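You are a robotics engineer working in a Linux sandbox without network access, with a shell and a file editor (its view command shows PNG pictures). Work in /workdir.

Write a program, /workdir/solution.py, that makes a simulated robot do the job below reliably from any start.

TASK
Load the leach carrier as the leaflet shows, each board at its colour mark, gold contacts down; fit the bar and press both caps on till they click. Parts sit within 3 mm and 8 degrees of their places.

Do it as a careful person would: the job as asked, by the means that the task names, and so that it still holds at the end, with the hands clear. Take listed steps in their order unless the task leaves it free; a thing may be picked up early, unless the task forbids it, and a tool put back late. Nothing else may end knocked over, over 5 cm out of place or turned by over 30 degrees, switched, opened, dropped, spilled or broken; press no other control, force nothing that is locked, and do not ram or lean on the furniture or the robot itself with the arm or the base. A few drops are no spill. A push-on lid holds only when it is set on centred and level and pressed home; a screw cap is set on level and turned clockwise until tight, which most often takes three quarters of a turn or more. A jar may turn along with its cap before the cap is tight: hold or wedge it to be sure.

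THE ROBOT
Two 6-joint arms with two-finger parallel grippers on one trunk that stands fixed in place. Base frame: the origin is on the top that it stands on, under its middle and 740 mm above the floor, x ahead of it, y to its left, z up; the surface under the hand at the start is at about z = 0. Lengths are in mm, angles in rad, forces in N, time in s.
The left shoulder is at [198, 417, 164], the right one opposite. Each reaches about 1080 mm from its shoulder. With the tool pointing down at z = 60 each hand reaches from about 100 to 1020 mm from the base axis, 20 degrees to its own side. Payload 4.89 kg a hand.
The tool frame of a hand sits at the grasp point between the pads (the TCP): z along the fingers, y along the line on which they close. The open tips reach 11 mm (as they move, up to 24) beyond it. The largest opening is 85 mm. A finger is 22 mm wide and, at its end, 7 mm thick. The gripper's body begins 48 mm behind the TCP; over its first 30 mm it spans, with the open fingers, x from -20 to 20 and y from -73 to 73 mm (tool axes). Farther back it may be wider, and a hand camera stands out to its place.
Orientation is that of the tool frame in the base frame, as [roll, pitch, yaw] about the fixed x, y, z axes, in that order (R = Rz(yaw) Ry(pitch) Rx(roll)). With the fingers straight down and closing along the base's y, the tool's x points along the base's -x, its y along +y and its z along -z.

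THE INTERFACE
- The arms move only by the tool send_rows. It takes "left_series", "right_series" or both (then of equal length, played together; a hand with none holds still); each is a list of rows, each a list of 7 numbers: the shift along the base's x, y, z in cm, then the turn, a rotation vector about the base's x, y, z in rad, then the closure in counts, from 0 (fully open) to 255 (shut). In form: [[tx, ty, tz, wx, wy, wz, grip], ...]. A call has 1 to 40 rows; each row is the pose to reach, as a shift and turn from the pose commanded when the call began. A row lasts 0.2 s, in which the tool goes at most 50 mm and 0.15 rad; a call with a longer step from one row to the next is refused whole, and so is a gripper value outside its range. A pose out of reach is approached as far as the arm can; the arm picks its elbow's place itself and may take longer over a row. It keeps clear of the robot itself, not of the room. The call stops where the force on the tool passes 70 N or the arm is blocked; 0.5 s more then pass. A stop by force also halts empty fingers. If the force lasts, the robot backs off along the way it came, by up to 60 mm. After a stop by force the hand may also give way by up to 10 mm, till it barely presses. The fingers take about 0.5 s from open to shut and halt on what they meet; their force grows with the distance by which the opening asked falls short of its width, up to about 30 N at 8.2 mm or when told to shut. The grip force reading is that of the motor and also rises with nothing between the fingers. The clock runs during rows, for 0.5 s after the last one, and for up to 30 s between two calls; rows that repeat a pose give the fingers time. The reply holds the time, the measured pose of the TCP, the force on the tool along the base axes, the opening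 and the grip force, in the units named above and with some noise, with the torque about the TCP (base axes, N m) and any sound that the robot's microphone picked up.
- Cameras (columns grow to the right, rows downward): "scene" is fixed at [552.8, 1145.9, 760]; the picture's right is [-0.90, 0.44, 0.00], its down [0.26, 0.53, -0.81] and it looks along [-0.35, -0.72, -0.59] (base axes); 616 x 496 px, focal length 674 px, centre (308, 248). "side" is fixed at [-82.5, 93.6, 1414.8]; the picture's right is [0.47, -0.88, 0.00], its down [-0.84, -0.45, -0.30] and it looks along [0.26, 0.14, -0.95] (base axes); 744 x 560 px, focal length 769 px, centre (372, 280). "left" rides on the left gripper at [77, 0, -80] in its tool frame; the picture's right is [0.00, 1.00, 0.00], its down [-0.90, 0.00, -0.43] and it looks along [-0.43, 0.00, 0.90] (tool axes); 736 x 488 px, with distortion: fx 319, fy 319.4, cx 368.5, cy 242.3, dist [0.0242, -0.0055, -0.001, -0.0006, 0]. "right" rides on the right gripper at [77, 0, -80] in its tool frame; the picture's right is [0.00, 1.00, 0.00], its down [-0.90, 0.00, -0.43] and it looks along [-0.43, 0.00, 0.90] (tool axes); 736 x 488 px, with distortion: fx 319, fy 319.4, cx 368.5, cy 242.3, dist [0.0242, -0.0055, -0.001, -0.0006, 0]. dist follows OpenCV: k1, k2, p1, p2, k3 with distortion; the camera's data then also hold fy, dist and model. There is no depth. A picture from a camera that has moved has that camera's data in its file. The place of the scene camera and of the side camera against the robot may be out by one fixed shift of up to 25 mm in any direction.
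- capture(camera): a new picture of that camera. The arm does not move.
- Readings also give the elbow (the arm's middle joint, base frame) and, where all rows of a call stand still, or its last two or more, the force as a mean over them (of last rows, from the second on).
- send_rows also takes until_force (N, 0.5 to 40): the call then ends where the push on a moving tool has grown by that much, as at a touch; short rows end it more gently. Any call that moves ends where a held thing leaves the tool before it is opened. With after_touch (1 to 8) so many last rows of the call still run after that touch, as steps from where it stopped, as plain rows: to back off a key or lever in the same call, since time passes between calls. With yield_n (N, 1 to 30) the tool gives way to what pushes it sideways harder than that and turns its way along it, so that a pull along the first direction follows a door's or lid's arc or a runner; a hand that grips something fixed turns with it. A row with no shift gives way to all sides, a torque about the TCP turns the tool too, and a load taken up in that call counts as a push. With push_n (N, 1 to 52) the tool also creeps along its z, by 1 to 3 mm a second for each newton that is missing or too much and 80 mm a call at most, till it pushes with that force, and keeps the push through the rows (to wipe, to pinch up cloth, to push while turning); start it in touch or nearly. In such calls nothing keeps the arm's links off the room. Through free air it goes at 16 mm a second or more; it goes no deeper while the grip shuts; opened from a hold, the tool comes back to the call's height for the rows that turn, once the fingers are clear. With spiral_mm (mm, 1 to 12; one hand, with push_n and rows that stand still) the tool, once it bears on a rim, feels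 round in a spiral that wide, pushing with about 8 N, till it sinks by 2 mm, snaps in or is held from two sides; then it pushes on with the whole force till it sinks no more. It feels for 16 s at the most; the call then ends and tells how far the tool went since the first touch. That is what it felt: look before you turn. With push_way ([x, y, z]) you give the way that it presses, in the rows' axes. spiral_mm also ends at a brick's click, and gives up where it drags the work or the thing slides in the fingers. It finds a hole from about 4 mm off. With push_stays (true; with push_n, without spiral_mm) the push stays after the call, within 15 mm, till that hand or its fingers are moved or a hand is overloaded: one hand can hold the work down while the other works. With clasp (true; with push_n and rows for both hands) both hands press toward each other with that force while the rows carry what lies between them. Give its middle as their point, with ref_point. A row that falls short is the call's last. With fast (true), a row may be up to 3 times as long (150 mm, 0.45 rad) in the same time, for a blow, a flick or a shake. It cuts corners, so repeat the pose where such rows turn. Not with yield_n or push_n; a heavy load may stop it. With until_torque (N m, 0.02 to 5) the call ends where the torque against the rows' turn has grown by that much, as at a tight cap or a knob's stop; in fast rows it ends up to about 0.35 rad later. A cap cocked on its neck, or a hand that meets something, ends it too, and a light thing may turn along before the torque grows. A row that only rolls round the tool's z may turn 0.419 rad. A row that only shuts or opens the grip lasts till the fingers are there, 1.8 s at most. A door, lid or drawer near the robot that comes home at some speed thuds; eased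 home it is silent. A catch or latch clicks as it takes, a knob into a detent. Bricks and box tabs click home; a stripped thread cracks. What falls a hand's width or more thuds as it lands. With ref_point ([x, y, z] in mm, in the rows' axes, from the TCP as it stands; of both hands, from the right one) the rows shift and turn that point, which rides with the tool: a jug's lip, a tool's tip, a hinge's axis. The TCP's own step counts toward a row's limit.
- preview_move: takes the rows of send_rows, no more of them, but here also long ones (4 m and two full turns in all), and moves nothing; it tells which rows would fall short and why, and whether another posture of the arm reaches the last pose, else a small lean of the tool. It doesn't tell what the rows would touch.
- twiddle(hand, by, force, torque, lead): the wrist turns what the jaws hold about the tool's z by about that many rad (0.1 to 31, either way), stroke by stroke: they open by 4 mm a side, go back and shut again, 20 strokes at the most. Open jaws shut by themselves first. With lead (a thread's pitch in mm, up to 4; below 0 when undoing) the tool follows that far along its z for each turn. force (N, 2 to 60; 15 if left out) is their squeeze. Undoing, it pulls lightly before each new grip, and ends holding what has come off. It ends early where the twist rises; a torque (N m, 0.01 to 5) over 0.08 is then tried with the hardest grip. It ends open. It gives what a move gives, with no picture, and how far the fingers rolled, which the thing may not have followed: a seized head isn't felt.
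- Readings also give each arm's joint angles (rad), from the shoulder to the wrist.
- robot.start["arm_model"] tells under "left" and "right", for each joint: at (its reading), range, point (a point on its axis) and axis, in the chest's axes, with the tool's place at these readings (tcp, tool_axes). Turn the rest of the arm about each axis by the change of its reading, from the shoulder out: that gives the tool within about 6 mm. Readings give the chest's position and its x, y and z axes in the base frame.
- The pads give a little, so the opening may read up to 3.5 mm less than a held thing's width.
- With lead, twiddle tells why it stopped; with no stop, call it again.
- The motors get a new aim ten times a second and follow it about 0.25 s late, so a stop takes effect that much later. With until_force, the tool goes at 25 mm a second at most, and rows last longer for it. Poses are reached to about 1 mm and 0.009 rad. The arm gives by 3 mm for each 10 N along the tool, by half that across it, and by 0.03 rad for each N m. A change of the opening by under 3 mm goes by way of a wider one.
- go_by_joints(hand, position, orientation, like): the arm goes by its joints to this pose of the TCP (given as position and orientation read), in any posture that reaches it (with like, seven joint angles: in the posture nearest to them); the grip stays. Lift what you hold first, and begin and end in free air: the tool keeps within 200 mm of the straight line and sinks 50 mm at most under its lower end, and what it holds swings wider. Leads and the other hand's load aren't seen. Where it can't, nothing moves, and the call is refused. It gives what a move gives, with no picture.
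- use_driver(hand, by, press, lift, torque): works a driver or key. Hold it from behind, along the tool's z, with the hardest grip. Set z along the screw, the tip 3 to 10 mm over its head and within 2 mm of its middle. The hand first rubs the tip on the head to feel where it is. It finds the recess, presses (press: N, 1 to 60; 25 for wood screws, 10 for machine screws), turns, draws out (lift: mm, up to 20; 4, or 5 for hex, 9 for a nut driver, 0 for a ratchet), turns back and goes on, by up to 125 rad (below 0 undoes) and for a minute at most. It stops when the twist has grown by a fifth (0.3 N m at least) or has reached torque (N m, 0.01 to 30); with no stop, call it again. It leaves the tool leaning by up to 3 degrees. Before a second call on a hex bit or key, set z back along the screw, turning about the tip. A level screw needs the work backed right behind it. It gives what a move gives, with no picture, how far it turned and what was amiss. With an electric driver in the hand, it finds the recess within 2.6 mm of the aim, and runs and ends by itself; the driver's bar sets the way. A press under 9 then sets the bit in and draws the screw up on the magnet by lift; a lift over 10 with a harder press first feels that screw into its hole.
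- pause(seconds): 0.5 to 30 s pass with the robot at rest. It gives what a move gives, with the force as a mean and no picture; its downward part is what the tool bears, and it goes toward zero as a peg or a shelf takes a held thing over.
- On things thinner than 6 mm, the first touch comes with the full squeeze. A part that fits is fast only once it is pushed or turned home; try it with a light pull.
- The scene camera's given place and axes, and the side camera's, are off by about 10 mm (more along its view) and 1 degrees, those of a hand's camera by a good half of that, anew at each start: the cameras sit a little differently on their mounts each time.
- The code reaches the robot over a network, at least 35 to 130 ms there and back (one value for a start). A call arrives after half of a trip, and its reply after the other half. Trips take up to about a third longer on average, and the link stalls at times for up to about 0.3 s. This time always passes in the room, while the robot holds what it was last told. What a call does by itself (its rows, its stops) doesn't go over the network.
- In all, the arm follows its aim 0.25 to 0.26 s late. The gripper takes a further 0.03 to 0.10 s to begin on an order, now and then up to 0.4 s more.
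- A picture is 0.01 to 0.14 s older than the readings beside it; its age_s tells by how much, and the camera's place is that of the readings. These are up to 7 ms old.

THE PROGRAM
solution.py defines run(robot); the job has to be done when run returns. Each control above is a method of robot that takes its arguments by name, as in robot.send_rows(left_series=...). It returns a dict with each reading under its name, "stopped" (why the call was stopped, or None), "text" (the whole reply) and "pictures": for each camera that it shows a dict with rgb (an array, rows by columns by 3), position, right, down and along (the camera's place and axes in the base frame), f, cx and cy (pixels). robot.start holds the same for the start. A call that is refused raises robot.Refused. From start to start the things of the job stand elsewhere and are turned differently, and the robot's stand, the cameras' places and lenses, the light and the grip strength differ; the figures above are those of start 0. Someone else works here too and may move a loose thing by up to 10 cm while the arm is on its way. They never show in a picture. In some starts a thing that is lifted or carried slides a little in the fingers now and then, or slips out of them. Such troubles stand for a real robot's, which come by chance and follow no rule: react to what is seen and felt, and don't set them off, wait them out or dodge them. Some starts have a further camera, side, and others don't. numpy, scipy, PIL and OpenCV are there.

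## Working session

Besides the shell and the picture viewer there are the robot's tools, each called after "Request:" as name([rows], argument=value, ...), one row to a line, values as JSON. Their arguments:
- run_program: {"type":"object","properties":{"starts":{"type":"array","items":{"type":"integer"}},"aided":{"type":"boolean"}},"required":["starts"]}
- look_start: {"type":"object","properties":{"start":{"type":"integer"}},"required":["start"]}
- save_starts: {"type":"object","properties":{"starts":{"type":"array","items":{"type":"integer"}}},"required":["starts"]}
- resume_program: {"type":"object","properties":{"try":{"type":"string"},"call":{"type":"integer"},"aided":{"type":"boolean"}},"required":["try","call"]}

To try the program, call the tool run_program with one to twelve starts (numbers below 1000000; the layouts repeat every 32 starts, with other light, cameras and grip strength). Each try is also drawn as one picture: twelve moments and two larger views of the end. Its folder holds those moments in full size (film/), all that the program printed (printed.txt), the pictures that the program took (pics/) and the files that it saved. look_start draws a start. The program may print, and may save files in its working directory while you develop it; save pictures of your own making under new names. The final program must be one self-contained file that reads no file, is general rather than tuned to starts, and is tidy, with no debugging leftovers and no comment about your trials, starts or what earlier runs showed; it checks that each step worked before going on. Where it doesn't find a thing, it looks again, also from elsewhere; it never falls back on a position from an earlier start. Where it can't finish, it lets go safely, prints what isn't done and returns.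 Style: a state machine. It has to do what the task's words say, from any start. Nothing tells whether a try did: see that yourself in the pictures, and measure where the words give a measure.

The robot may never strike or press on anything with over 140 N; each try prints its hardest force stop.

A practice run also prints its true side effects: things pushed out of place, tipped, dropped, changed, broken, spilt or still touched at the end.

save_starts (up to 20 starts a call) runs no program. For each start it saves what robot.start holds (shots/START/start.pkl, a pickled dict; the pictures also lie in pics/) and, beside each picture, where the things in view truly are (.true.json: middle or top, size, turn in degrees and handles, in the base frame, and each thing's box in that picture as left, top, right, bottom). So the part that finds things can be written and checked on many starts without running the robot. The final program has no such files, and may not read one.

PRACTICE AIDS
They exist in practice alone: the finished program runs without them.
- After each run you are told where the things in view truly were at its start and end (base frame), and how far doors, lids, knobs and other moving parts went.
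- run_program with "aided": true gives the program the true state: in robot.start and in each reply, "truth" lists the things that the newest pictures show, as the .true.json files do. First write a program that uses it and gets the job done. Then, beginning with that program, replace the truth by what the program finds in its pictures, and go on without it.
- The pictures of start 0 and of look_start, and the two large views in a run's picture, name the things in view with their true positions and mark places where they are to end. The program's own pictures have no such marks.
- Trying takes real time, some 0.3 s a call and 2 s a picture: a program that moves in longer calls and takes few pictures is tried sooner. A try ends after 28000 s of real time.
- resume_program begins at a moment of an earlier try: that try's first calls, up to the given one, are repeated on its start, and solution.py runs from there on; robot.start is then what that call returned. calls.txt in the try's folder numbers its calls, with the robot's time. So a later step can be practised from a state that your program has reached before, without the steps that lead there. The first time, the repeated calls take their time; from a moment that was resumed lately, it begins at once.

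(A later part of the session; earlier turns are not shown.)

View /workdir/v/top0.png

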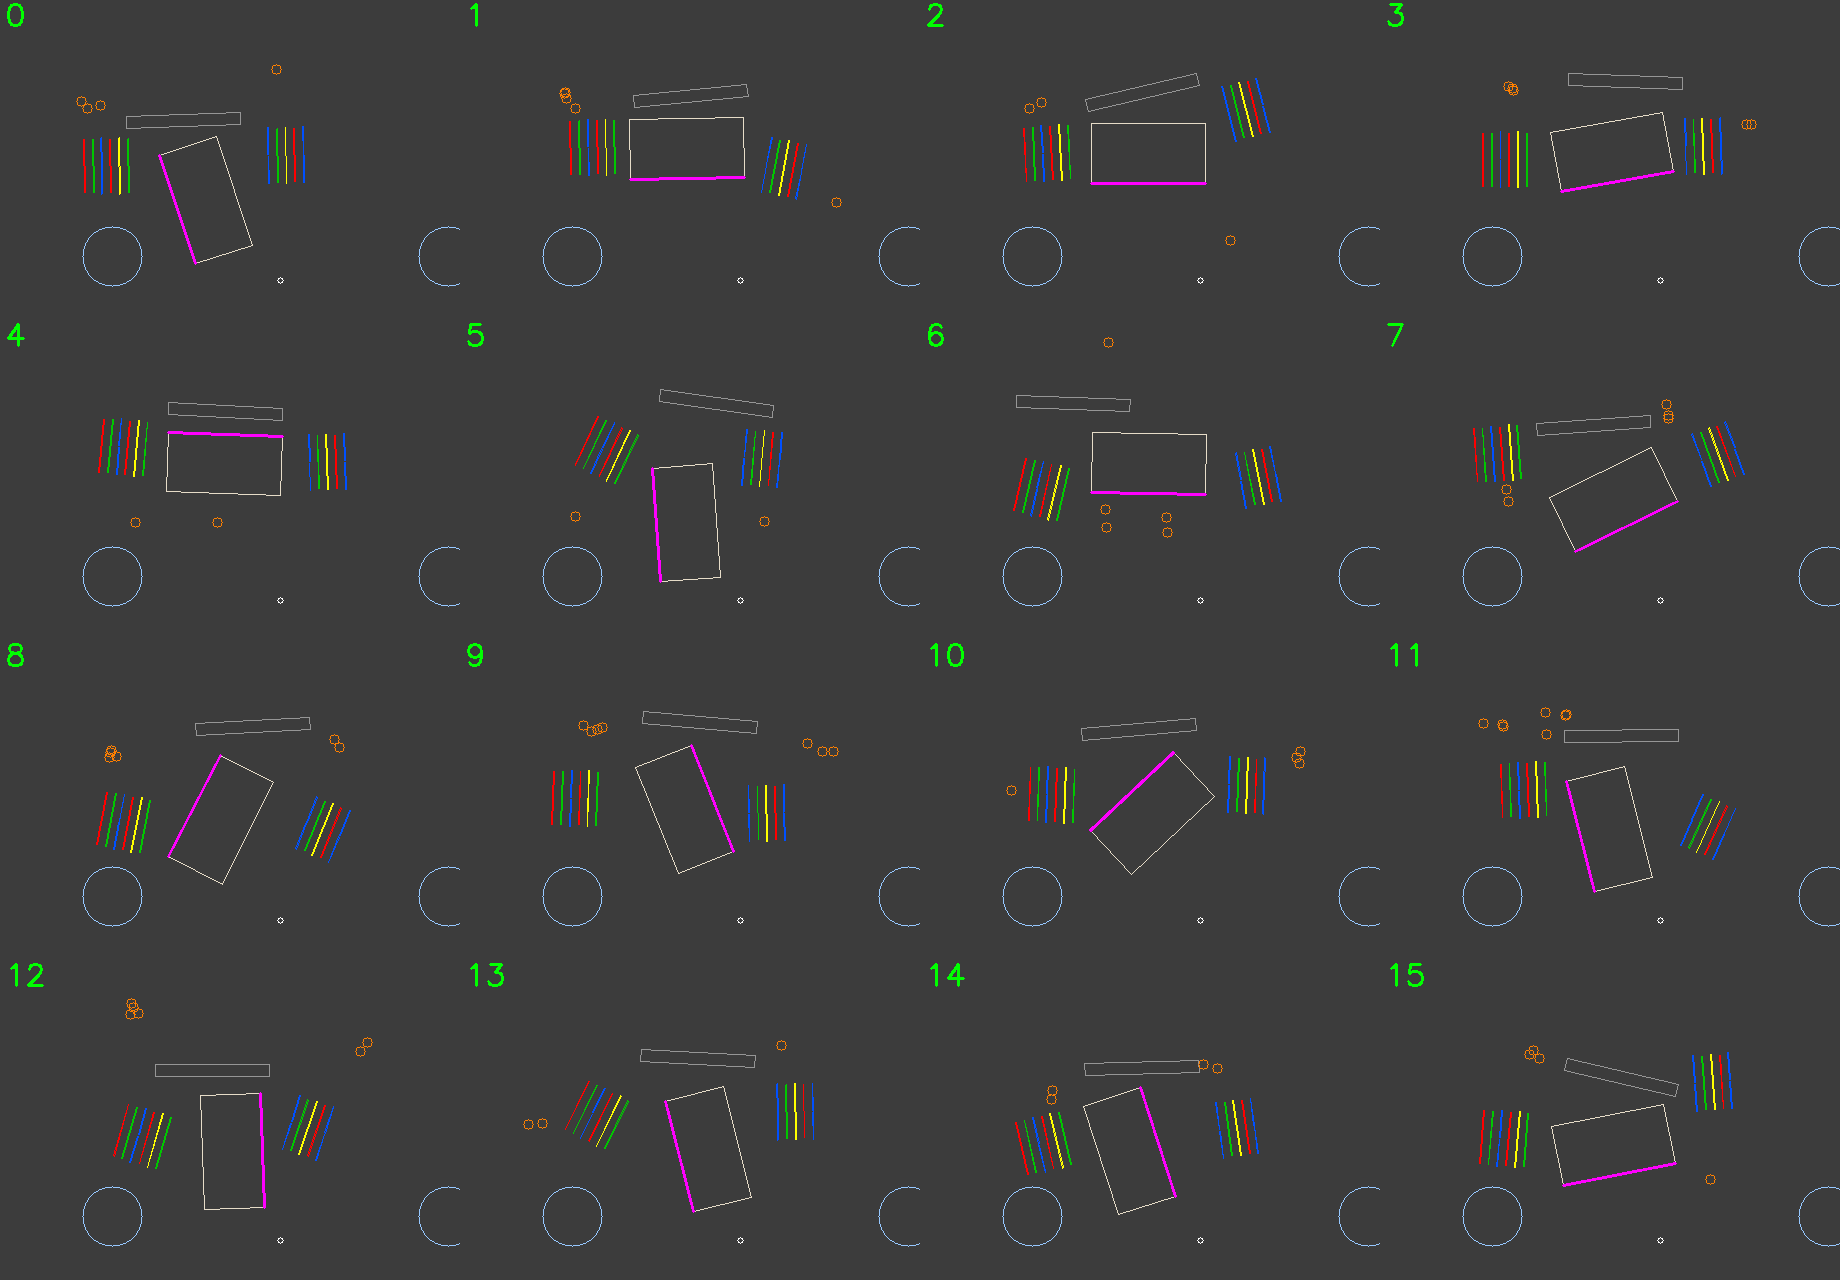

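View /workdir/v/top1.png

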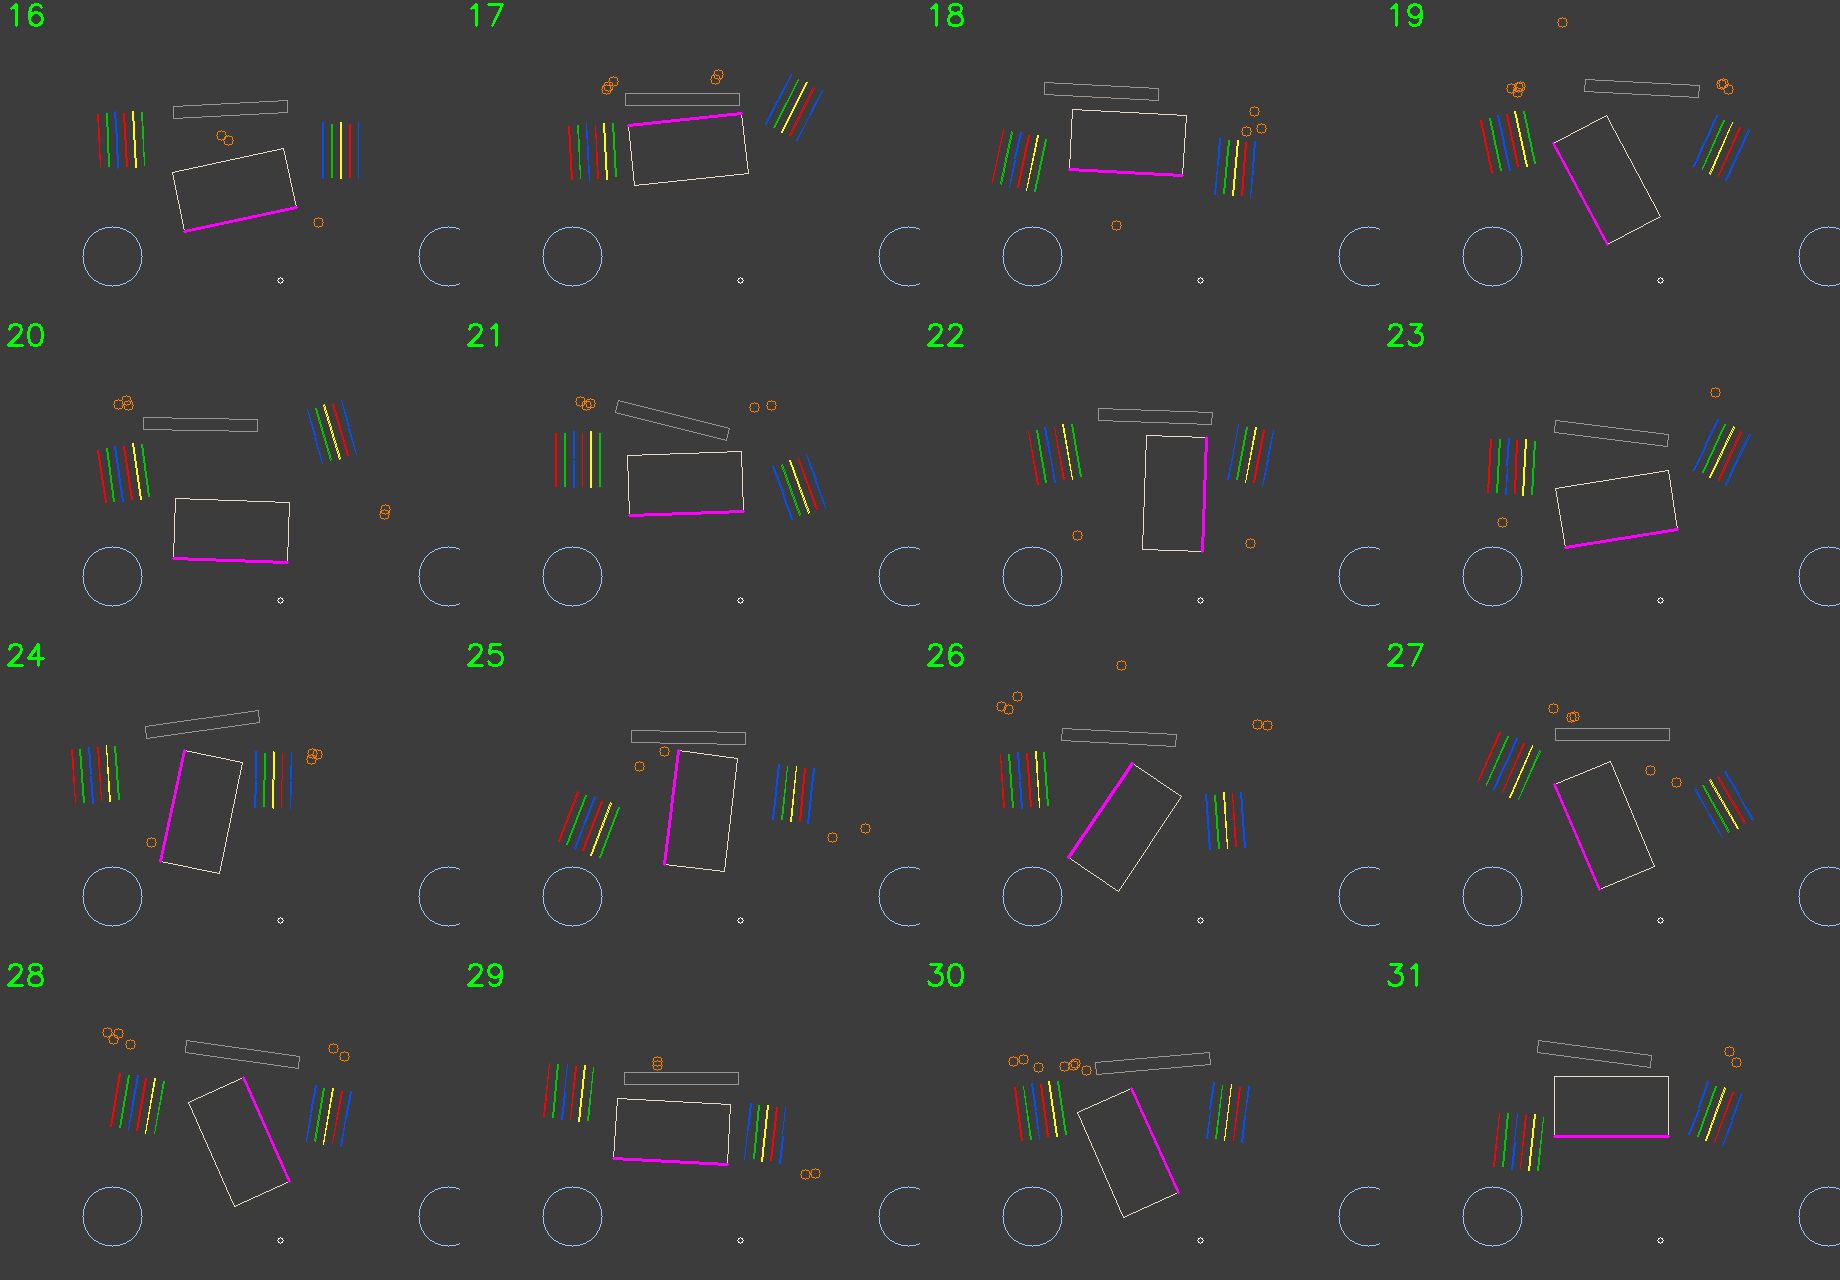

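```bash
cd /workdir; cat > devlib.py <<'E'
import numpy as np, time, pickle
from scipy.spatial.transform import Rotation as Rot
TCAM=np.array([[0,1,0],[-0.9025,0,-0.4307],[-0.4307,0,0.9025]]).T
def down(yaw=0,pitch=0):
    return Rot.from_euler('z',yaw)*Rot.from_euler('y',pitch)*Rot.from_euler('xyz',[np.pi,0,np.pi])
class Dev:
    def __init__(s,robot):
        s.r=robot; s.st=dict(robot.start); s.cmd={h:s.pose(h) for h in ('left','right')}; s.grip={'left':0,'right':0}; s.shots=[]; s.log=open('log.txt','w')
    def pose(s,h): return np.array(s.st[h+'_position']), Rot.from_euler('xyz', s.st[h+'_orientation'])
    def p(s,*a): print(*a,file=s.log,flush=True)
    def move(s,h,p,R=None,grip=None,hold=0,step=40,tag='',**kw):
        p0,R0=s.cmd[h]
        if R is None: R=R0
        if grip is None: grip=s.grip[h]
        s.grip[h]=grip
        d=np.array(p,float)-p0; w=(R*R0.inv()).as_rotvec()
        n=int(max(np.linalg.norm(d)/step,np.linalg.norm(w)/0.13))+1
        rows=[list(d*min(k,n)/n/10)+list(w*min(k,n)/n)+[grip] for k in range(1,n+1+hold)]
        r=s.r.send_rows(**{h+'_series':rows},**kw); s.st.update(r)
        s.cmd[h]=(np.array(p,float),R)
        q,Q=s.pose(h)
        s.p(tag,h,'t',r['clock'],'to',np.round(p,1),'err',np.round(q-p,2),np.round((Q*R.inv()).as_rotvec()*1000,1),'F',r[h+'_force'],r[h+'_ft_torque'],'gap',r[h+'_finger_gap'],r[h+'_finger_force'],r['stopped'] or '', [l for l in r['text'].split('\n') if not l.startswith(('left','right','chest','clock'))] or '')
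        if r['stopped']: s.cmd[h]=(q,Q)
        return r
    def shot(s,h,tag='',cam=None):
        c=s.r.capture(camera=cam or h)
        s.shots.append(dict(tag=tag,hand=h,pic=c['pictures'][cam or h],st={k:v for k,v in s.st.items() if k not in('pictures','arm_model')},truth=c.get('truth'),text=c['text']))
    def campose(s,cam,target,yaw=0):
        cam=np.array(cam,float); a=np.array(target,float)-cam; a/=np.linalg.norm(a)
        r=np.array([-np.sin(yaw),np.cos(yaw),0]); r-=a*(r@a); r/=np.linalg.norm(r)
        R=Rot.from_matrix(np.array([r,np.cross(a,r),a]).T@TCAM.T)
        return cam-R.apply([77,0,-80]),R
    def look(s,h,cam,target,yaw=0,tag=''):
        s.move(h,*s.campose(cam,target,yaw),hold=3,tag=tag); s.shot(h,tag)
    def save(s): pickle.dump(s.shots,open('shots.pkl','wb'))
E
cat > exp.py <<'E'
def run(robot):
    d=Dev(robot); h='right'
    d.move('left',[330,700,300])
    c=np.array([328.,133,0])
    def at(camxy,z,yaw,pitch=0,tag=''):
        R=down(yaw,pitch); d.move(h,np.array([camxy[0],camxy[1],z])-R.apply([77,0,-80]),R,hold=3,tag=tag); d.shot(h,tag)
    at([300,133],260,0,tag='car')
    at([320,60],200,0.6,tag='car')
    at([328,90],230,1.57,tag='car')
    at([360,133],240,2.6,tag='car')
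    at([328,90],230,1.57,0.3,tag='car')
    at([300,133],200,0,0.3,tag='car')
    at([300,190],220,-0.8,0,tag='car')
    at([328,170],220,-1.57,0,tag='car')
    at([220,133],190,0,-0.2,tag='car')
    # close
    at([255,133],140,0,0,tag='close')
    at([255,70],140,0,0,tag='close')
    at([310,133],135,0,0,tag='close')
    at([280,133],135,1.57,0,tag='close')
    at([328,-50],190,1.57,-0.5,tag='post')
    at([280,-110],180,-0.19,0.2,tag='rack')
    at([280,-190],170,1.38,0,tag='rack')
    at([190,-110],170,-0.19,-0.1,tag='rack')
    at([160,-240],150,0,0,tag='cap')
    at([80,-240],110,0,-0.55,tag='cap')
    at([200,-100],250,0,0,tag='mid')
    at([420,123],220,0,0.2,tag='bar')
    at([330,123],190,0,-0.3,tag='bar')
    at([440,-20],180,1.57,0.0,tag='bar')
    p=np.array([300.,133,150])
    d.move(h,p,down(),tag='servo')
    for k in range(3): d.move(h,p,tag='still')
    for dx in [0.3,0.6,1,2,1,0.5,0,-0.5]: d.move(h,p+[dx,dx,dx],tag='small')
    for g in [50,100,150,180,200,210,220,225,230,255]:
        d.move(h,p,grip=g,hold=3,tag=f'g{g}')
        if g in (200,255): d.shot(h,f'g{g}')
    d.save()
E
cat devlib.py exp.py > solution.py
```

```text
(no output)
```

Request:
run_program(starts=[1], aided=true)

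```text
start 1: the program ran to its end; ended at 91 s after 71 calls; force stops 0; side effects: none; picture: runs/005_start1/film.png
truly, at the start (base frame, mm): leach carrier middle [328.0, 133.0, 29.0], turned -89.0 degrees; green desktop board middle [331.0, 401.0, 23.0], turned 1.0 degrees; green desktop board middle [333.0, 313.0, 23.0], turned 1.0 degrees; green desktop board middle [283.0, -88.0, 23.0], turned -11.0 degrees; yellow divider middle [332.0, 335.0, 23.0], turned 1.0 degrees; blue laptop board middle [295.0, 378.0, 23.0], turned 1.0 degrees; blue laptop board middle [367.0, 380.0, 23.0], turned 1.0 degrees; blue laptop board middle [252.0, -60.0, 23.0], turned -11.0 degrees; blue laptop board middle [323.0, -73.0, 23.0], turned -11.0 degrees; blue laptop board middle [236.0, -147.0, 23.0], turned -11.0 degrees; blue laptop board middle [306.0, -160.0, 23.0], turned -11.0 degrees; yellow divider middle [279.0, -110.0, 23.0], turned -11.0 degrees; red desktop board middle [330.0, 423.0, 23.0], turned 1.0 degrees; red desktop board middle [332.0, 357.0, 23.0], turned 1.0 degrees; red desktop board middle [275.0, -132.0, 23.0], turned -11.0 degrees; grey clamp bar middle [460.0, 123.0, 24.0], turned -84.0 degrees
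truly, at the end (base frame, mm): leach carrier middle [328.0, 133.0, 29.0], turned -89.0 degrees; green desktop board middle [331.0, 401.0, 23.0], turned 1.0 degrees; green desktop board middle [333.0, 313.0, 23.0], turned 1.0 degrees; green desktop board middle [283.0, -88.0, 23.0], turned -11.0 degrees; yellow divider middle [332.0, 335.0, 23.0], turned 1.0 degrees; blue laptop board middle [295.0, 378.0, 23.0], turned 1.0 degrees; blue laptop board middle [367.0, 380.0, 23.0], turned 1.0 degrees; blue laptop board middle [252.0, -60.0, 23.0], turned -11.0 degrees; blue laptop board middle [323.0, -73.0, 23.0], turned -11.0 degrees; blue laptop board middle [236.0, -147.0, 23.0], turned -11.0 degrees; blue laptop board middle [306.0, -160.0, 23.0], turned -11.0 degrees; yellow divider middle [279.0, -110.0, 23.0], turned -11.0 degrees; red desktop board middle [330.0, 423.0, 23.0], turned 1.0 degrees; red desktop board middle [332.0, 357.0, 23.0], turned 1.0 degrees; red desktop board middle [275.0, -132.0, 23.0], turned -11.0 degrees; grey clamp bar middle [460.0, 123.0, 24.0], turned -84.0 degrees
```

```bash
cd /workdir; ls runs/005_start1; cut -c1-175 runs/005_start1/log.txt; cat > vw.py <<'E'
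import pickle,cv2,numpy as np,sys
def grid(ims,n):
    h=max(i.shape[0] for i in ims); w=max(i.shape[1] for i in ims)
    ims=[cv2.copyMakeBorder(i,0,h-i.shape[0],0,w-i.shape[1],0) for i in ims]
    while len(ims)%n: ims.append(np.zeros_like(ims[0]))
    return np.vstack([np.hstack(ims[k:k+n]) for k in range(0,len(ims),n)])
def crop(im,x0,y0,x1,y1,s,gain=1):
    return cv2.resize(np.clip(im[y0:y1,x0:x1,::-1].astype(float)*gain,0,255).astype(np.uint8),None,fx=s,fy=s,interpolation=cv2.INTER_CUBIC)
E
python3 -c "
from vw import *
S=pickle.load(open('runs/005_start1/shots.pkl','rb'))
print([(i,s['tag']) for i,s in enumerate(S)]); print(S[0]['text']); print({k:v for k,v in S[0]['pic'].items() if k!='rgb'})
ims=[]
for i,s in enumerate(S):
    im=cv2.resize(s['pic']['rgb'][:,:,::-1],None,fx=.5,fy=.5,interpolation=cv2.INTER_AREA); cv2.putText(im,str(i),(5,25),0,.8,(0,255,0),2); ims.append(im)
cv2.imwrite('v/a.png',grid(ims,5))
"
```

```text
calls.txt
film
film.png
log.txt
pics
printed.txt
shots.pkl
solution.py
 left t 2.0 to [330 700 300] err [-0.2  1.6  0.6] [-1.  0. -0.] F [0.1, 0.0, -0.1] [0.0, -0.01, 0.03] gap 85.2 0.1  
car right t 4.1 to [377. 133. 180.] err [-0.7  0.  -0.3] [-0.4 -0.   0.4] F [-0.7, -0.3, 0.4] [0.0, 0.05, -0.02] gap 85.2 0.1  
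car right t 6.3 to [383.6 103.5 120. ] err [-0.75  0.92 -0.3 ] [ 1.8  3.7 -4.4] F [0.0, 0.7, 0.0] [-0.01, 0.02, -0.02] gap 85.2 0.0  
car right t 9.4 to [328.1 167.  150. ] err [-0.26 -0.3  -0.6 ] [ 0.   3.6 -0.4] F [-0.5, 0.2, -0.1] [-0.03, -0.04, 0.02] gap 85.2 0.1  
car right t 12.2 to [294.  172.7 160. ] err [ 0.18  0.81 -0.7 ] [-4.1  0.1 -3.4] F [0.1, 0.4, 0.6] [-0.01, 0.01, 0.02] gap 85.2 0.0  
car right t 15.2 to [328.  139.9 130.8] err [ 0.06 -0.22 -0.72] [3.  1.5 0.1] F [0.0, 0.2, 0.1] [-0.01, 0.01, -0.01] gap 85.2 0.0  
car right t 19.0 to [349.9 133.  100.8] err [-0.02 -0.3   0.28] [ 1.5 -3.  -0.1] F [0.4, -0.6, 0.1] [0.02, -0.01, -0.01] gap 85.2 0.0  
car right t 21.7 to [353.6 134.8 140. ] err [0.15 0.04 0.3 ] [-1.1  2.6 -1.6] F [-0.1, 0.6, 0.2] [-0.02, -0.01, 0.0] gap 85.2 0.1  
car right t 24.1 to [328.1  93.  140. ] err [ 0.44  0.5  -0.1 ] [-2.   1.6  2.4] F [0.2, 0.5, 0.1] [-0.01, 0.01, -0.01] gap 85.2 0.0  
car right t 27.9 to [311.4 133.  126.9] err [-0.26  0.1  -0.09] [ 1.6 -1.  -1.3] F [-0.7, 0.2, 0.6] [0.04, -0.01, -0.02] gap 85.2 0.0  
close right t 29.5 to [332. 133.  60.] err [ 0.6 -0.4  0.2] [ 1.6 -0.  -1.6] F [0.8, 0.3, -0.2] [-0.04, 0.0, 0.01] gap 85.2 0.1  
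close right t 31.2 to [332.  70.  60.] err [-0.1  1.1  0.8] [ 1.6 -0.  -1.6] F [-0.4, -0.2, 0.2] [-0.01, -0.01, 0.01] gap 85.2 0.0  
close right t 33.0 to [387. 133.  55.] err [ 1.2  1.  -0.3] [ 1.6 -0.  -1.6] F [-0.5, -0.3, 0.0] [0.05, 0.02, 0.02] gap 85.2 0.1  
close right t 36.8 to [280.1 210.   55. ] err [ 0.04  0.5  -0.1 ] [ 5.  -1.6 -2.4] F [0.0, -0.4, 0.5] [0.01, 0.02, 0.02] gap 85.2 0.1  
post right t 39.0 to [328.1  55.9 156.7] err [-0.58  0.37 -1.21] [-3.  -1.4 -3.2] F [-0.5, -0.1, 0.3] [-0.01, -0.02, 0.02] gap 85.2 0.1  
rack right t 43.2 to [ 338.5 -121.3   86.3] err [-0.4   0.75  0.6 ] [ 5.4 -1.  -1.7] F [-0.1, -0.4, 0.7] [-0.01, 0.01, 0.01] gap 85.2 0.0  
rack right t 47.1 to [ 294.6 -114.4   90. ] err [-0.2  0.1 -0.7] [ 2.6 -2.1 -3.4] F [0.3, -0.2, -0.1] [0.01, 0.01, 0.01] gap 85.2 0.0  
rack right t 50.9 to [ 273.1 -126.    98.1] err [0.22 0.78 0.31] [ 1.  -3.2  1.6] F [-0.4, -0.5, 0.3] [-0.05, 0.0, 0.01] gap 85.2 0.0  
cap right t 52.9 to [ 237. -240.   70.] err [0.3 1.5 0. ] [-0.6 -5.  -0.6] F [0.0, 0.3, -0.5] [0.01, -0.01, 0.0] gap 85.2 0.0  
cap right t 53.9 to [ 187.5 -240.    82. ] err [37.04  0.1  -8.74] [  1.8 407.   -1. ] F [-0.6, -0.6, 0.5] [0.0, -0.01, 0.0] gap 85.2 0.0  
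mid right t 56.2 to [ 277. -100.  170.] err [36.2 -0.8 -8.2] [-1.5e+00  4.0e+02 -3.0e-01] F [-0.6, 0.1, 0.0] [-0.02, 0.0, -0.04] gap 85.2 0.1  
bar right t 59.0 to [479.6 123.  126.3] err [36.03 -2.   -9.2 ] [-1.00e-01  4.06e+02 -1.40e+00] F [-0.2, 0.0, 0.1] [-0.01, -0.02, -0.01] gap 85.2 0.1  
bar right t 61.0 to [427.2 123.  136.3] err [36.3  -0.3  -8.33] [  5.5 406.    1.1] F [0.7, 0.1, 0.1] [0.0, 0.0, 0.01] gap 85.2 0.0  
bar right t 64.8 to [440.1  57.  100. ] err [37.24 -0.4  -7.5 ] [-4.03e+02  3.70e+00 -1.00e-01] F [0.0, -0.9, 0.3] [0.02, -0.01, 0.01] gap 85.2 0.0  
servo right t 68.1 to [300. 133. 150.] err [36.9 -0.5 -7.7] [  1.1 401.    2.2] F [0.2, -0.9, 1.2] [0.01, 0.0, 0.02] gap 85.2 0.2  
still right t 68.8 to [300. 133. 150.] err [37.2 -0.6 -7.6] [  2.4 401.    4.8] F [-0.1, 0.1, -0.1] [0.0, -0.01, -0.01] gap 85.2 0.2  
still right t 69.6 to [300. 133. 150.] err [37.2 -0.6 -7.6] [  2.4 401.    4.8] F [0.1, 0.7, -0.4] [-0.02, 0.0, 0.03] gap 85.2 0.0  
still right t 70.3 to [300. 133. 150.] err [37.2 -0.6 -7.6] [  2.4 401.    4.8] F [0.3, -1.2, 0.3] [-0.01, -0.02, 0.01] gap 85.2 0.0  
small right t 71.1 to [300.3 133.3 150.3] err [36.9 -0.9 -7.9] [  2.4 401.    4.8] F [0.0, 0.3, 0.6] [0.0, 0.0, -0.01] gap 85.2 0.1  
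small right t 71.8 to [300.6 133.6 150.6] err [36.5 -0.5 -8.3] [  2.4 401.    4.8] F [-0.2, 0.3, 0.3] [-0.01, 0.02, -0.03] gap 85.2 0.1  
small right t 72.6 to [301. 134. 151.] err [36.4 -0.8 -7.8] [  2.4 401.    4.8] F [-0.3, -0.1, -0.3] [-0.04, 0.0, 0.02] gap 85.2 0.1  
small right t 73.4 to [302. 135. 152.] err [36.1 -0.1 -7.8] [  2.4 401.    4.8] F [0.1, -0.3, 0.8] [0.01, -0.02, 0.0] gap 85.2 0.0  
small right t 74.1 to [301. 134. 151.] err [36.3 -0.5 -8.4] [  2.4 401.    4.8] F [-0.2, 0.5, -0.3] [-0.01, -0.06, -0.02] gap 85.2 0.2  
small right t 74.9 to [300.5 133.5 150.5] err [36.8  0.  -7.8] [  2.4 401.    4.8] F [0.2, -0.2, -0.3] [0.02, 0.04, -0.02] gap 85.2 0.0  
small right t 75.6 to [300. 133. 150.] err [36.2  0.  -8.6] [  2.4 401.    4.8] F [0.0, -0.4, 0.5] [0.0, 0.0, 0.0] gap 85.2 0.1  
small right t 76.4 to [299.5 132.5 149.5] err [36.7  0.5 -8. ] [  2.4 401.    4.8] F [0.0, 0.2, 0.4] [0.01, 0.0, -0.01] gap 85.2 0.1  
g50 right t 78.0 to [300. 133. 150.] err [37.1 -0.3 -8.5] [  2.4 401.    4.8] F [0.0, 0.0, 1.5] [-0.03, 0.05, 0.01] gap 67.9 0.0  
g100 right t 79.5 to [300. 133. 150.] err [37.1 -0.3 -8.5] [  2.4 401.    4.8] F [1.2, -0.1, -0.1] [0.03, -0.02, 0.0] gap 51.9 0.1  
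g150 right t 81.1 to [300. 133. 150.] err [37.2 -0.3 -8.5] [  2.4 401.    4.8] F [0.9, 0.0, 0.2] [-0.02, 0.01, -0.03] gap 35.3 0.1  
g180 right t 82.6 to [300. 133. 150.] err [37.2 -0.3 -8.6] [  2.4 401.    4.8] F [0.0, -0.7, 0.5] [-0.01, -0.01, -0.02] gap 25.0 0.1  
g200 right t 84.0 to [300. 133. 150.] err [37.2 -0.3 -8.6] [  2.4 401.    4.8] F [-0.7, -0.2, -0.3] [0.01, -0.02, 0.02] gap 18.0 0.0  
g210 right t 85.4 to [300. 133. 150.] err [37.2 -0.3 -8.6] [  2.4 401.    4.8] F [-0.3, -0.1, 1.1] [0.02, 0.01, 0.04] gap 15.8 0.2  
g220 right t 86.8 to [300. 133. 150.] err [37.2 -0.3 -8.7] [  2.8 401.    2.8] F [0.4, -1.0, -0.2] [-0.01, 0.0, -0.02] gap 12.0 0.0  
g225 right t 88.1 to [300. 133. 150.] err [37.2 -0.3 -8.7] [  2.8 401.    2.8] F [-0.2, -0.5, -0.9] [-0.01, 0.0, -0.02] gap 10.5 0.1  
g230 right t 89.7 to [300. 133. 150.] err [37.2 -0.3 -8.8] [  2.8 401.    2.8] F [0.0, 0.3, 0.0] [-0.04, 0.03, 0.0] gap 8.5 0.0  
g255 right t 91.2 to [300. 133. 150.] err [37.2 -0.3 -8.8] [  2.8 401.    2.8] F [0.3, -0.3, 0.7] [-0.02, 0.01, -0.05] gap 0.0 21.3  
[(0, 'car'), (1, 'car'), (2, 'car'), (3, 'car'), (4, 'car'), (5, 'car'), (6, 'car'), (7, 'car'), (8, 'car'), (9, 'close'), (10, 'close'), (11, 'close'), (12, 'close'), (13, 'post'), (14, 'rack'), (15, 'rack'), (16, 'rack'), (17, 'cap'), (18, 'cap'), (19, 'mid'), (20, 'bar'), (21, 'bar'), (22, 'bar'), (23, 'g200'), (24, 'g255')]
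taken
{'position': array([299. , 133. , 259.5]), 'right': array([5.0e-04, 1.0e+00, 1.2e-03]), 'down': array([ 9.028e-01, -9.000e-04,  4.300e-01]), 'along': array([ 4.300e-01,  9.000e-04, -9.028e-01]), 'f': 319.0, 'cx': 368.5, 'cy': 242.3, 'fy': 319.4, 'dist': array([ 0.0242, -0.0055, -0.001 , -0.0006,  0.    ]), 'model': 'radial', 'age_s': 0.094}
```

View /workdir/v/a.png

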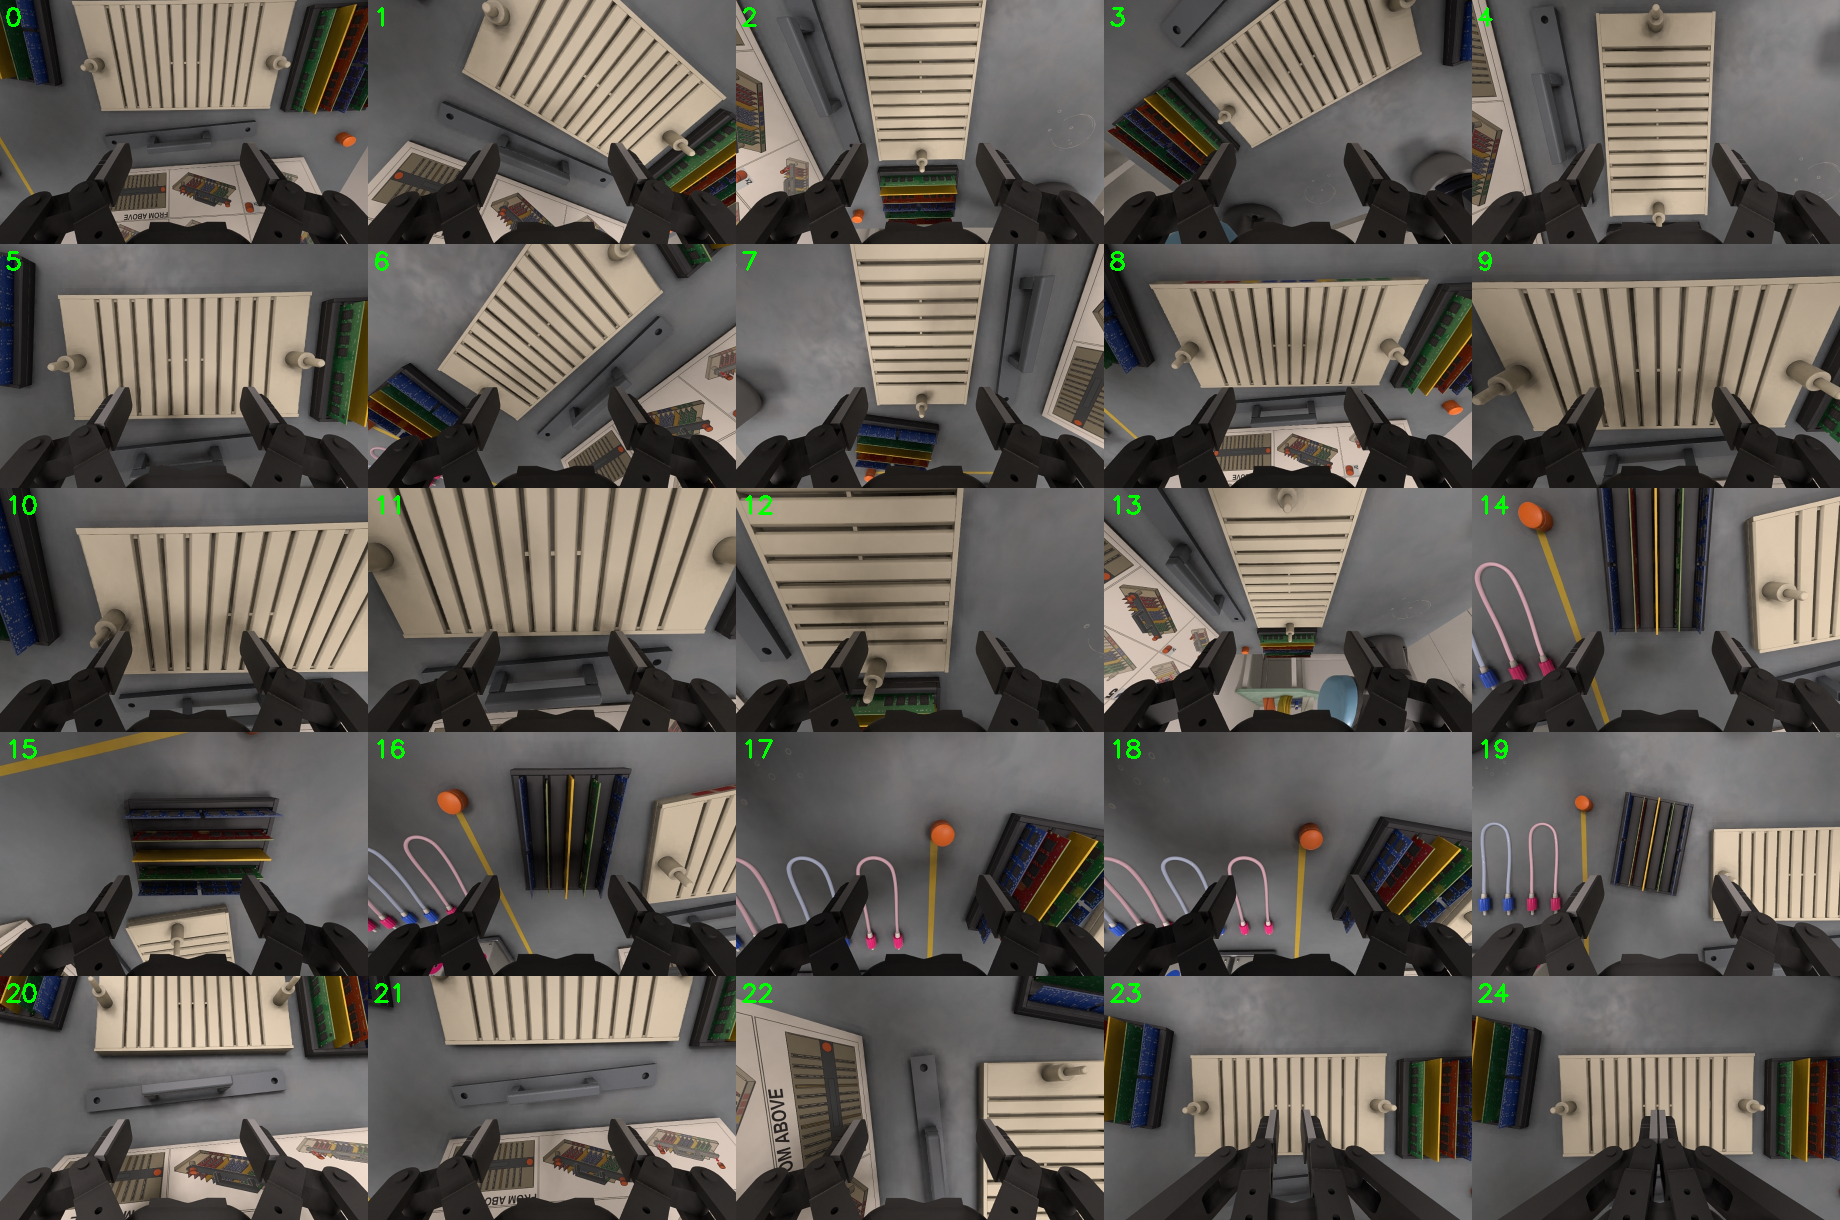

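```bash
cd /workdir; python3 -c "
from vw import *
S=pickle.load(open('runs/005_start1/shots.pkl','rb'))
print([l for l in S[18]['st']['text'].split('\n') if not l.startswith('left')])
g=lambda i:S[i]['pic']['rgb']
cv2.imwrite('v/a.png',grid([crop(g(10),230,60,470,170,6,1.2),crop(g(11),270,90,480,170,7,1.2),crop(g(12),220,50,460,190,6,1.2)],1))
"
```

```text
['clock: 53.9', 'right_position: [224.5, -239.9, 73.3]', 'right_orientation: [3.14, 0.143, 3.14]', 'right_force: [-0.6, -0.6, 0.5]', 'right_ft_torque: [0.0, -0.01, 0.0]', 'right_finger_gap: 85.2', 'right_finger_force: 0.0', 'right_joint angles: [0.298, -0.649, 0.0, 2.765, 2.253, 1.611, 0.297]', 'right_elbow: [-185.4, -488.6, 501.6]', "right hand out of reach, approached as far as the arm can: row 2 (row 2: the arm would meet the robot's body; short by 7.0 mm and 0.07 rad)", "right joints allow a turn about the tool's z of: [2.618, -3.316]", 'chest position: [0.0, -0.2, 164.0]', 'chest axes: [[1.0, -0.0001, 0.0], [0.0001, 1.0, 0.0], [0.0, 0.0, 1.0]]']
```

View /workdir/v/a.png

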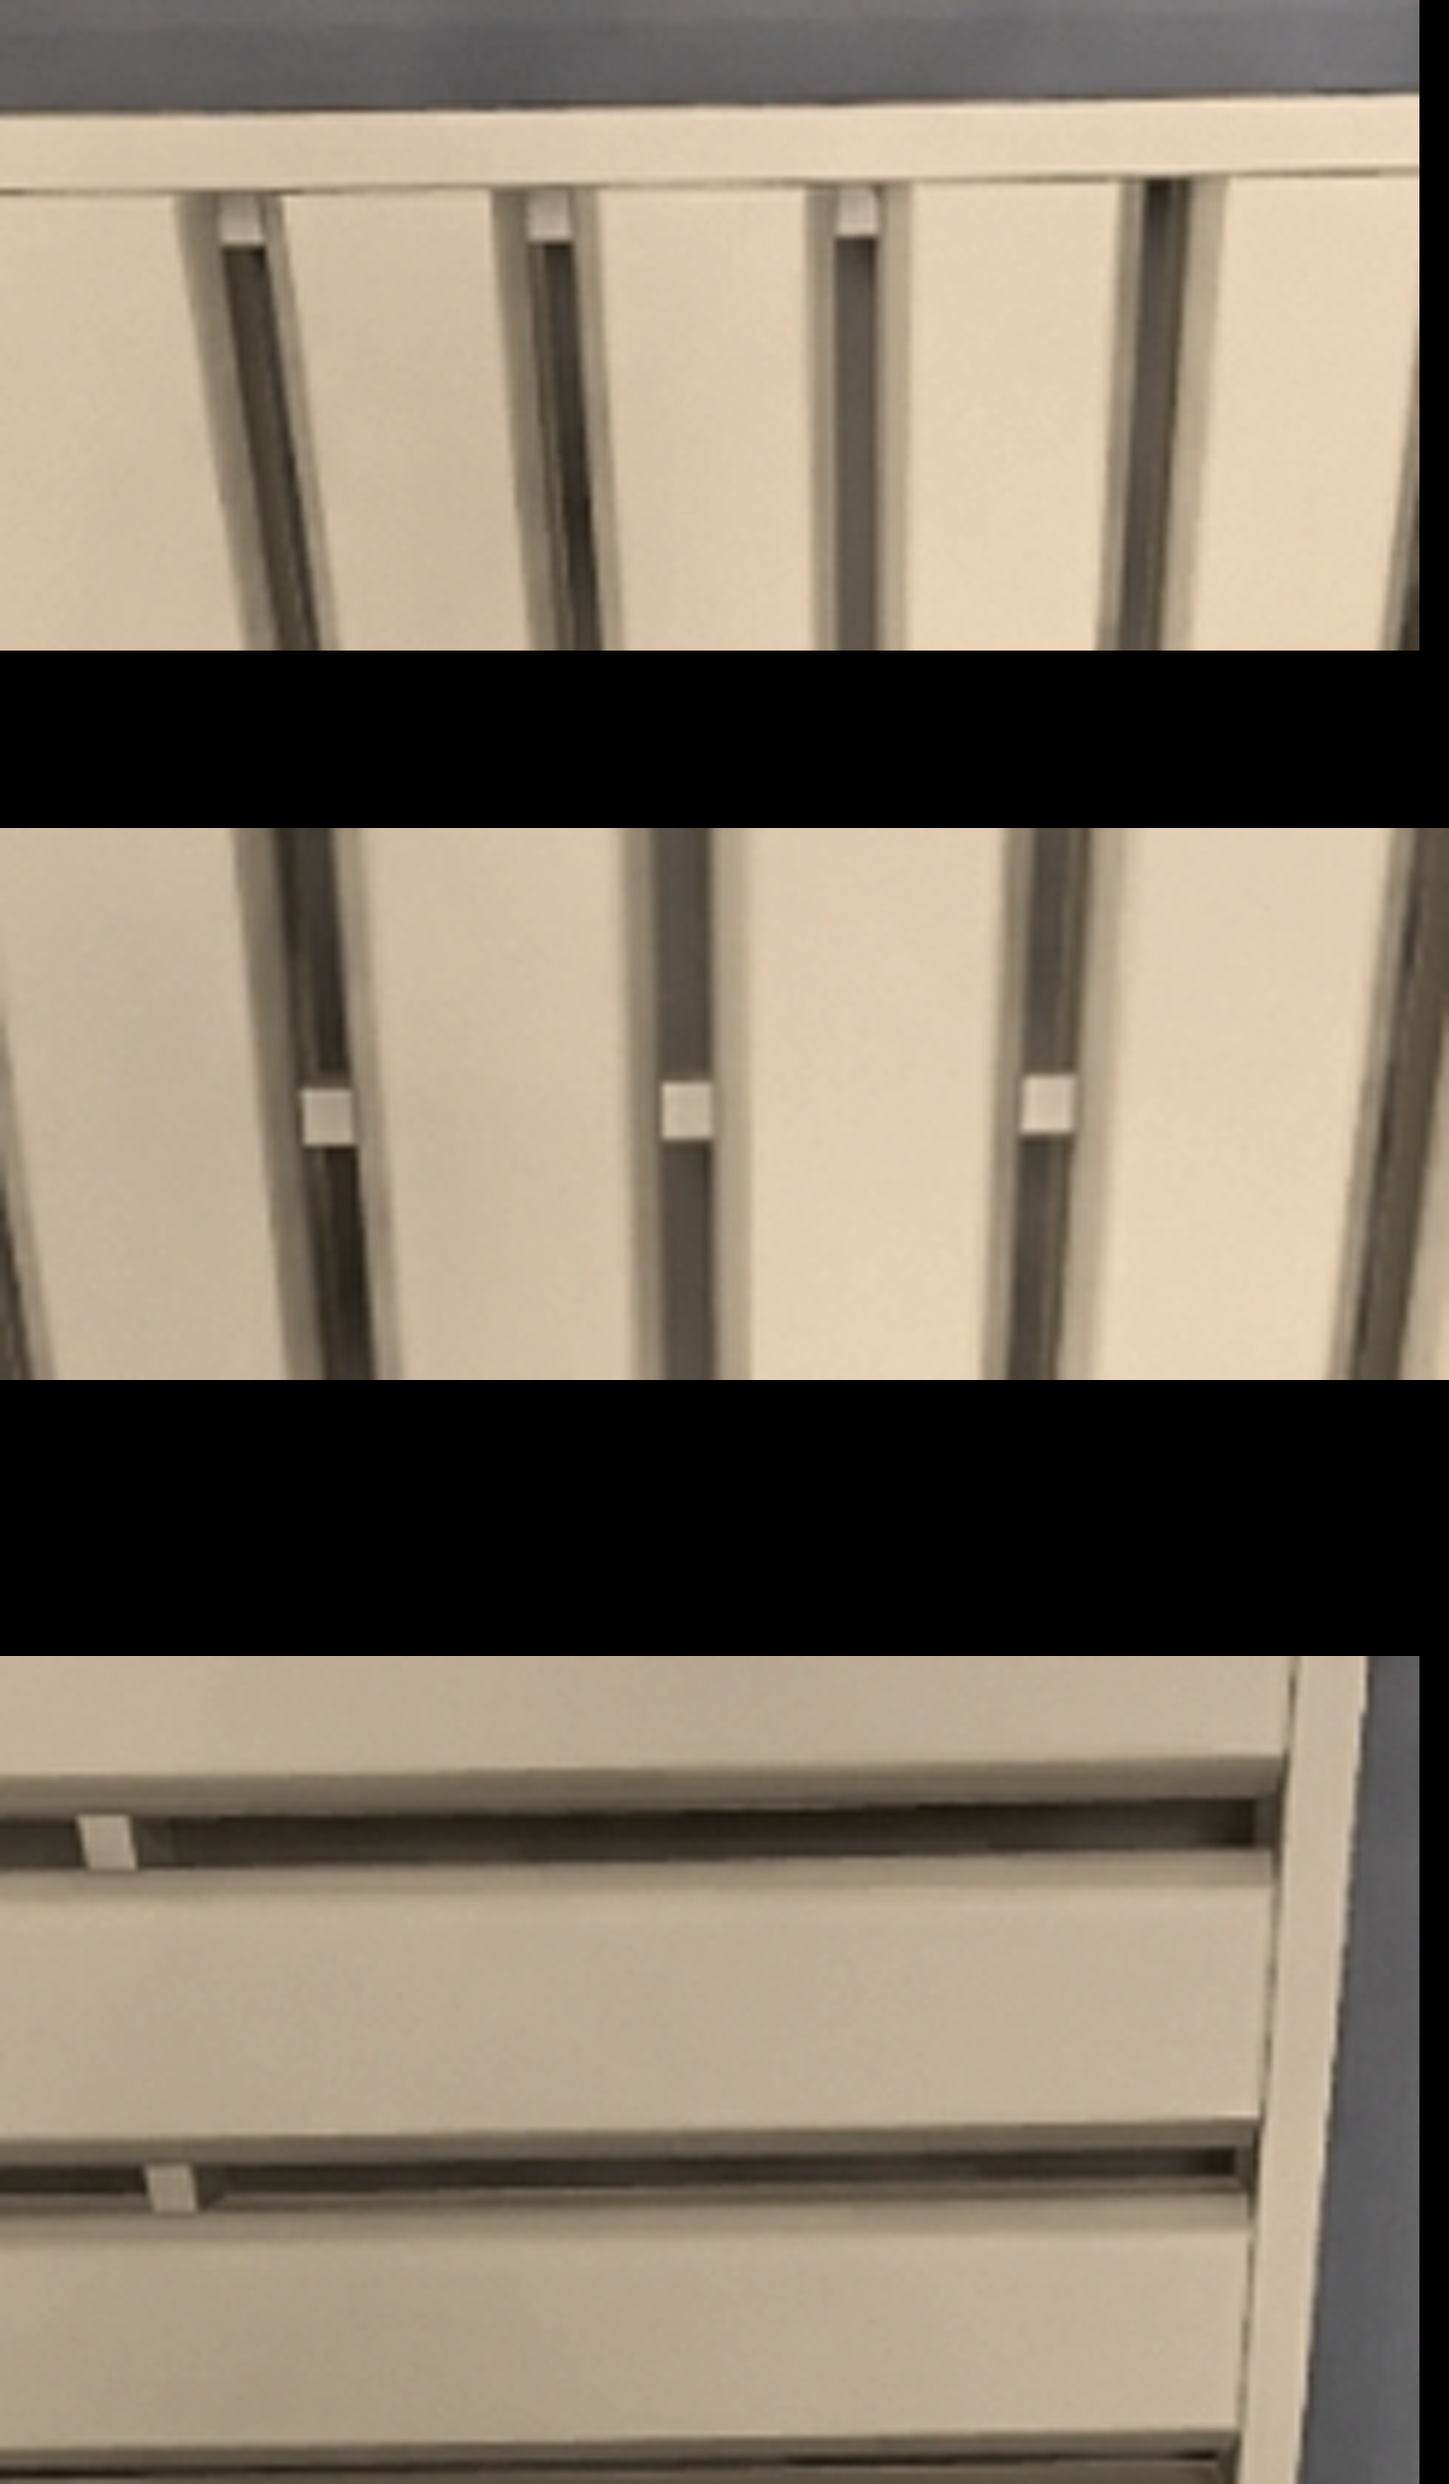

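```bash
cd /workdir; cat > geo.py <<'E'
import pickle, numpy as np, cv2
from scipy.spatial.transform import Rotation as Rot
from scipy.optimize import least_squares
from scipy.ndimage import map_coordinates
from vw import *
def cam(p,m):
    C=np.array([p['right'],p['down'],p['along']],float).T
    u,_,vt=np.linalg.svd(C); C=u@vt
    return np.array(p['position'])+C@m[3:6], C@Rot.from_rotvec(m[:3]).as_matrix()
def proj(p,m,P):
    o,C=cam(p,m); q=(P-o)@C
    x=q[...,0]/q[...,2]; y=q[...,1]/q[...,2]
    k1,k2,p1,p2,k3=p['dist']; r2=x*x+y*y; g=1+k1*r2+k2*r2*r2
    x,y=x*g+2*p1*x*y+p2*(r2+2*x*x), y*g+p1*(r2+2*y*y)+2*p2*x*y
    df,dx,dy=m[6:9] if len(m)>6 else (0,0,0)
    return np.stack([p['cx']+dx+p['f']*(1+df)*x,p['cy']+dy+p['fy']*(1+df)*y],-1)
def world(pose,P):
    c,s=np.cos(pose[2]),np.sin(pose[2]); P=np.asarray(P,float)
    return np.stack([pose[0]+c*P[...,0]-s*P[...,1],pose[1]+s*P[...,0]+c*P[...,1],P[...,2]],-1)
def rect(p,m,pose,z,us,vs):
    U,V=np.meshgrid(us,vs); uv=proj(p,m,world(pose,np.stack([U,V,U*0+z],-1))).astype(np.float32)
    return cv2.remap(p['rgb'],uv[...,0],uv[...,1],cv2.INTER_CUBIC)
E
python3 -c "
from geo import *
S=pickle.load(open('runs/005_start1/shots.pkl','rb'))
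pose=[328,133,np.radians(-89)]
ims=[rect(S[i]['pic'],np.zeros(6),pose,15,np.arange(-160,160,.6),np.arange(-90,90,.6))[:,:,::-1].copy() for i in [0,1,3,4,5,7]]
for im in ims: cv2.rectangle(im,(int(17.5/.6),25),(int(302.5/.6),275),(0,0,255),1)
cv2.imwrite('v/a.png',grid(ims,2))
"
```

```text
(no output)
```

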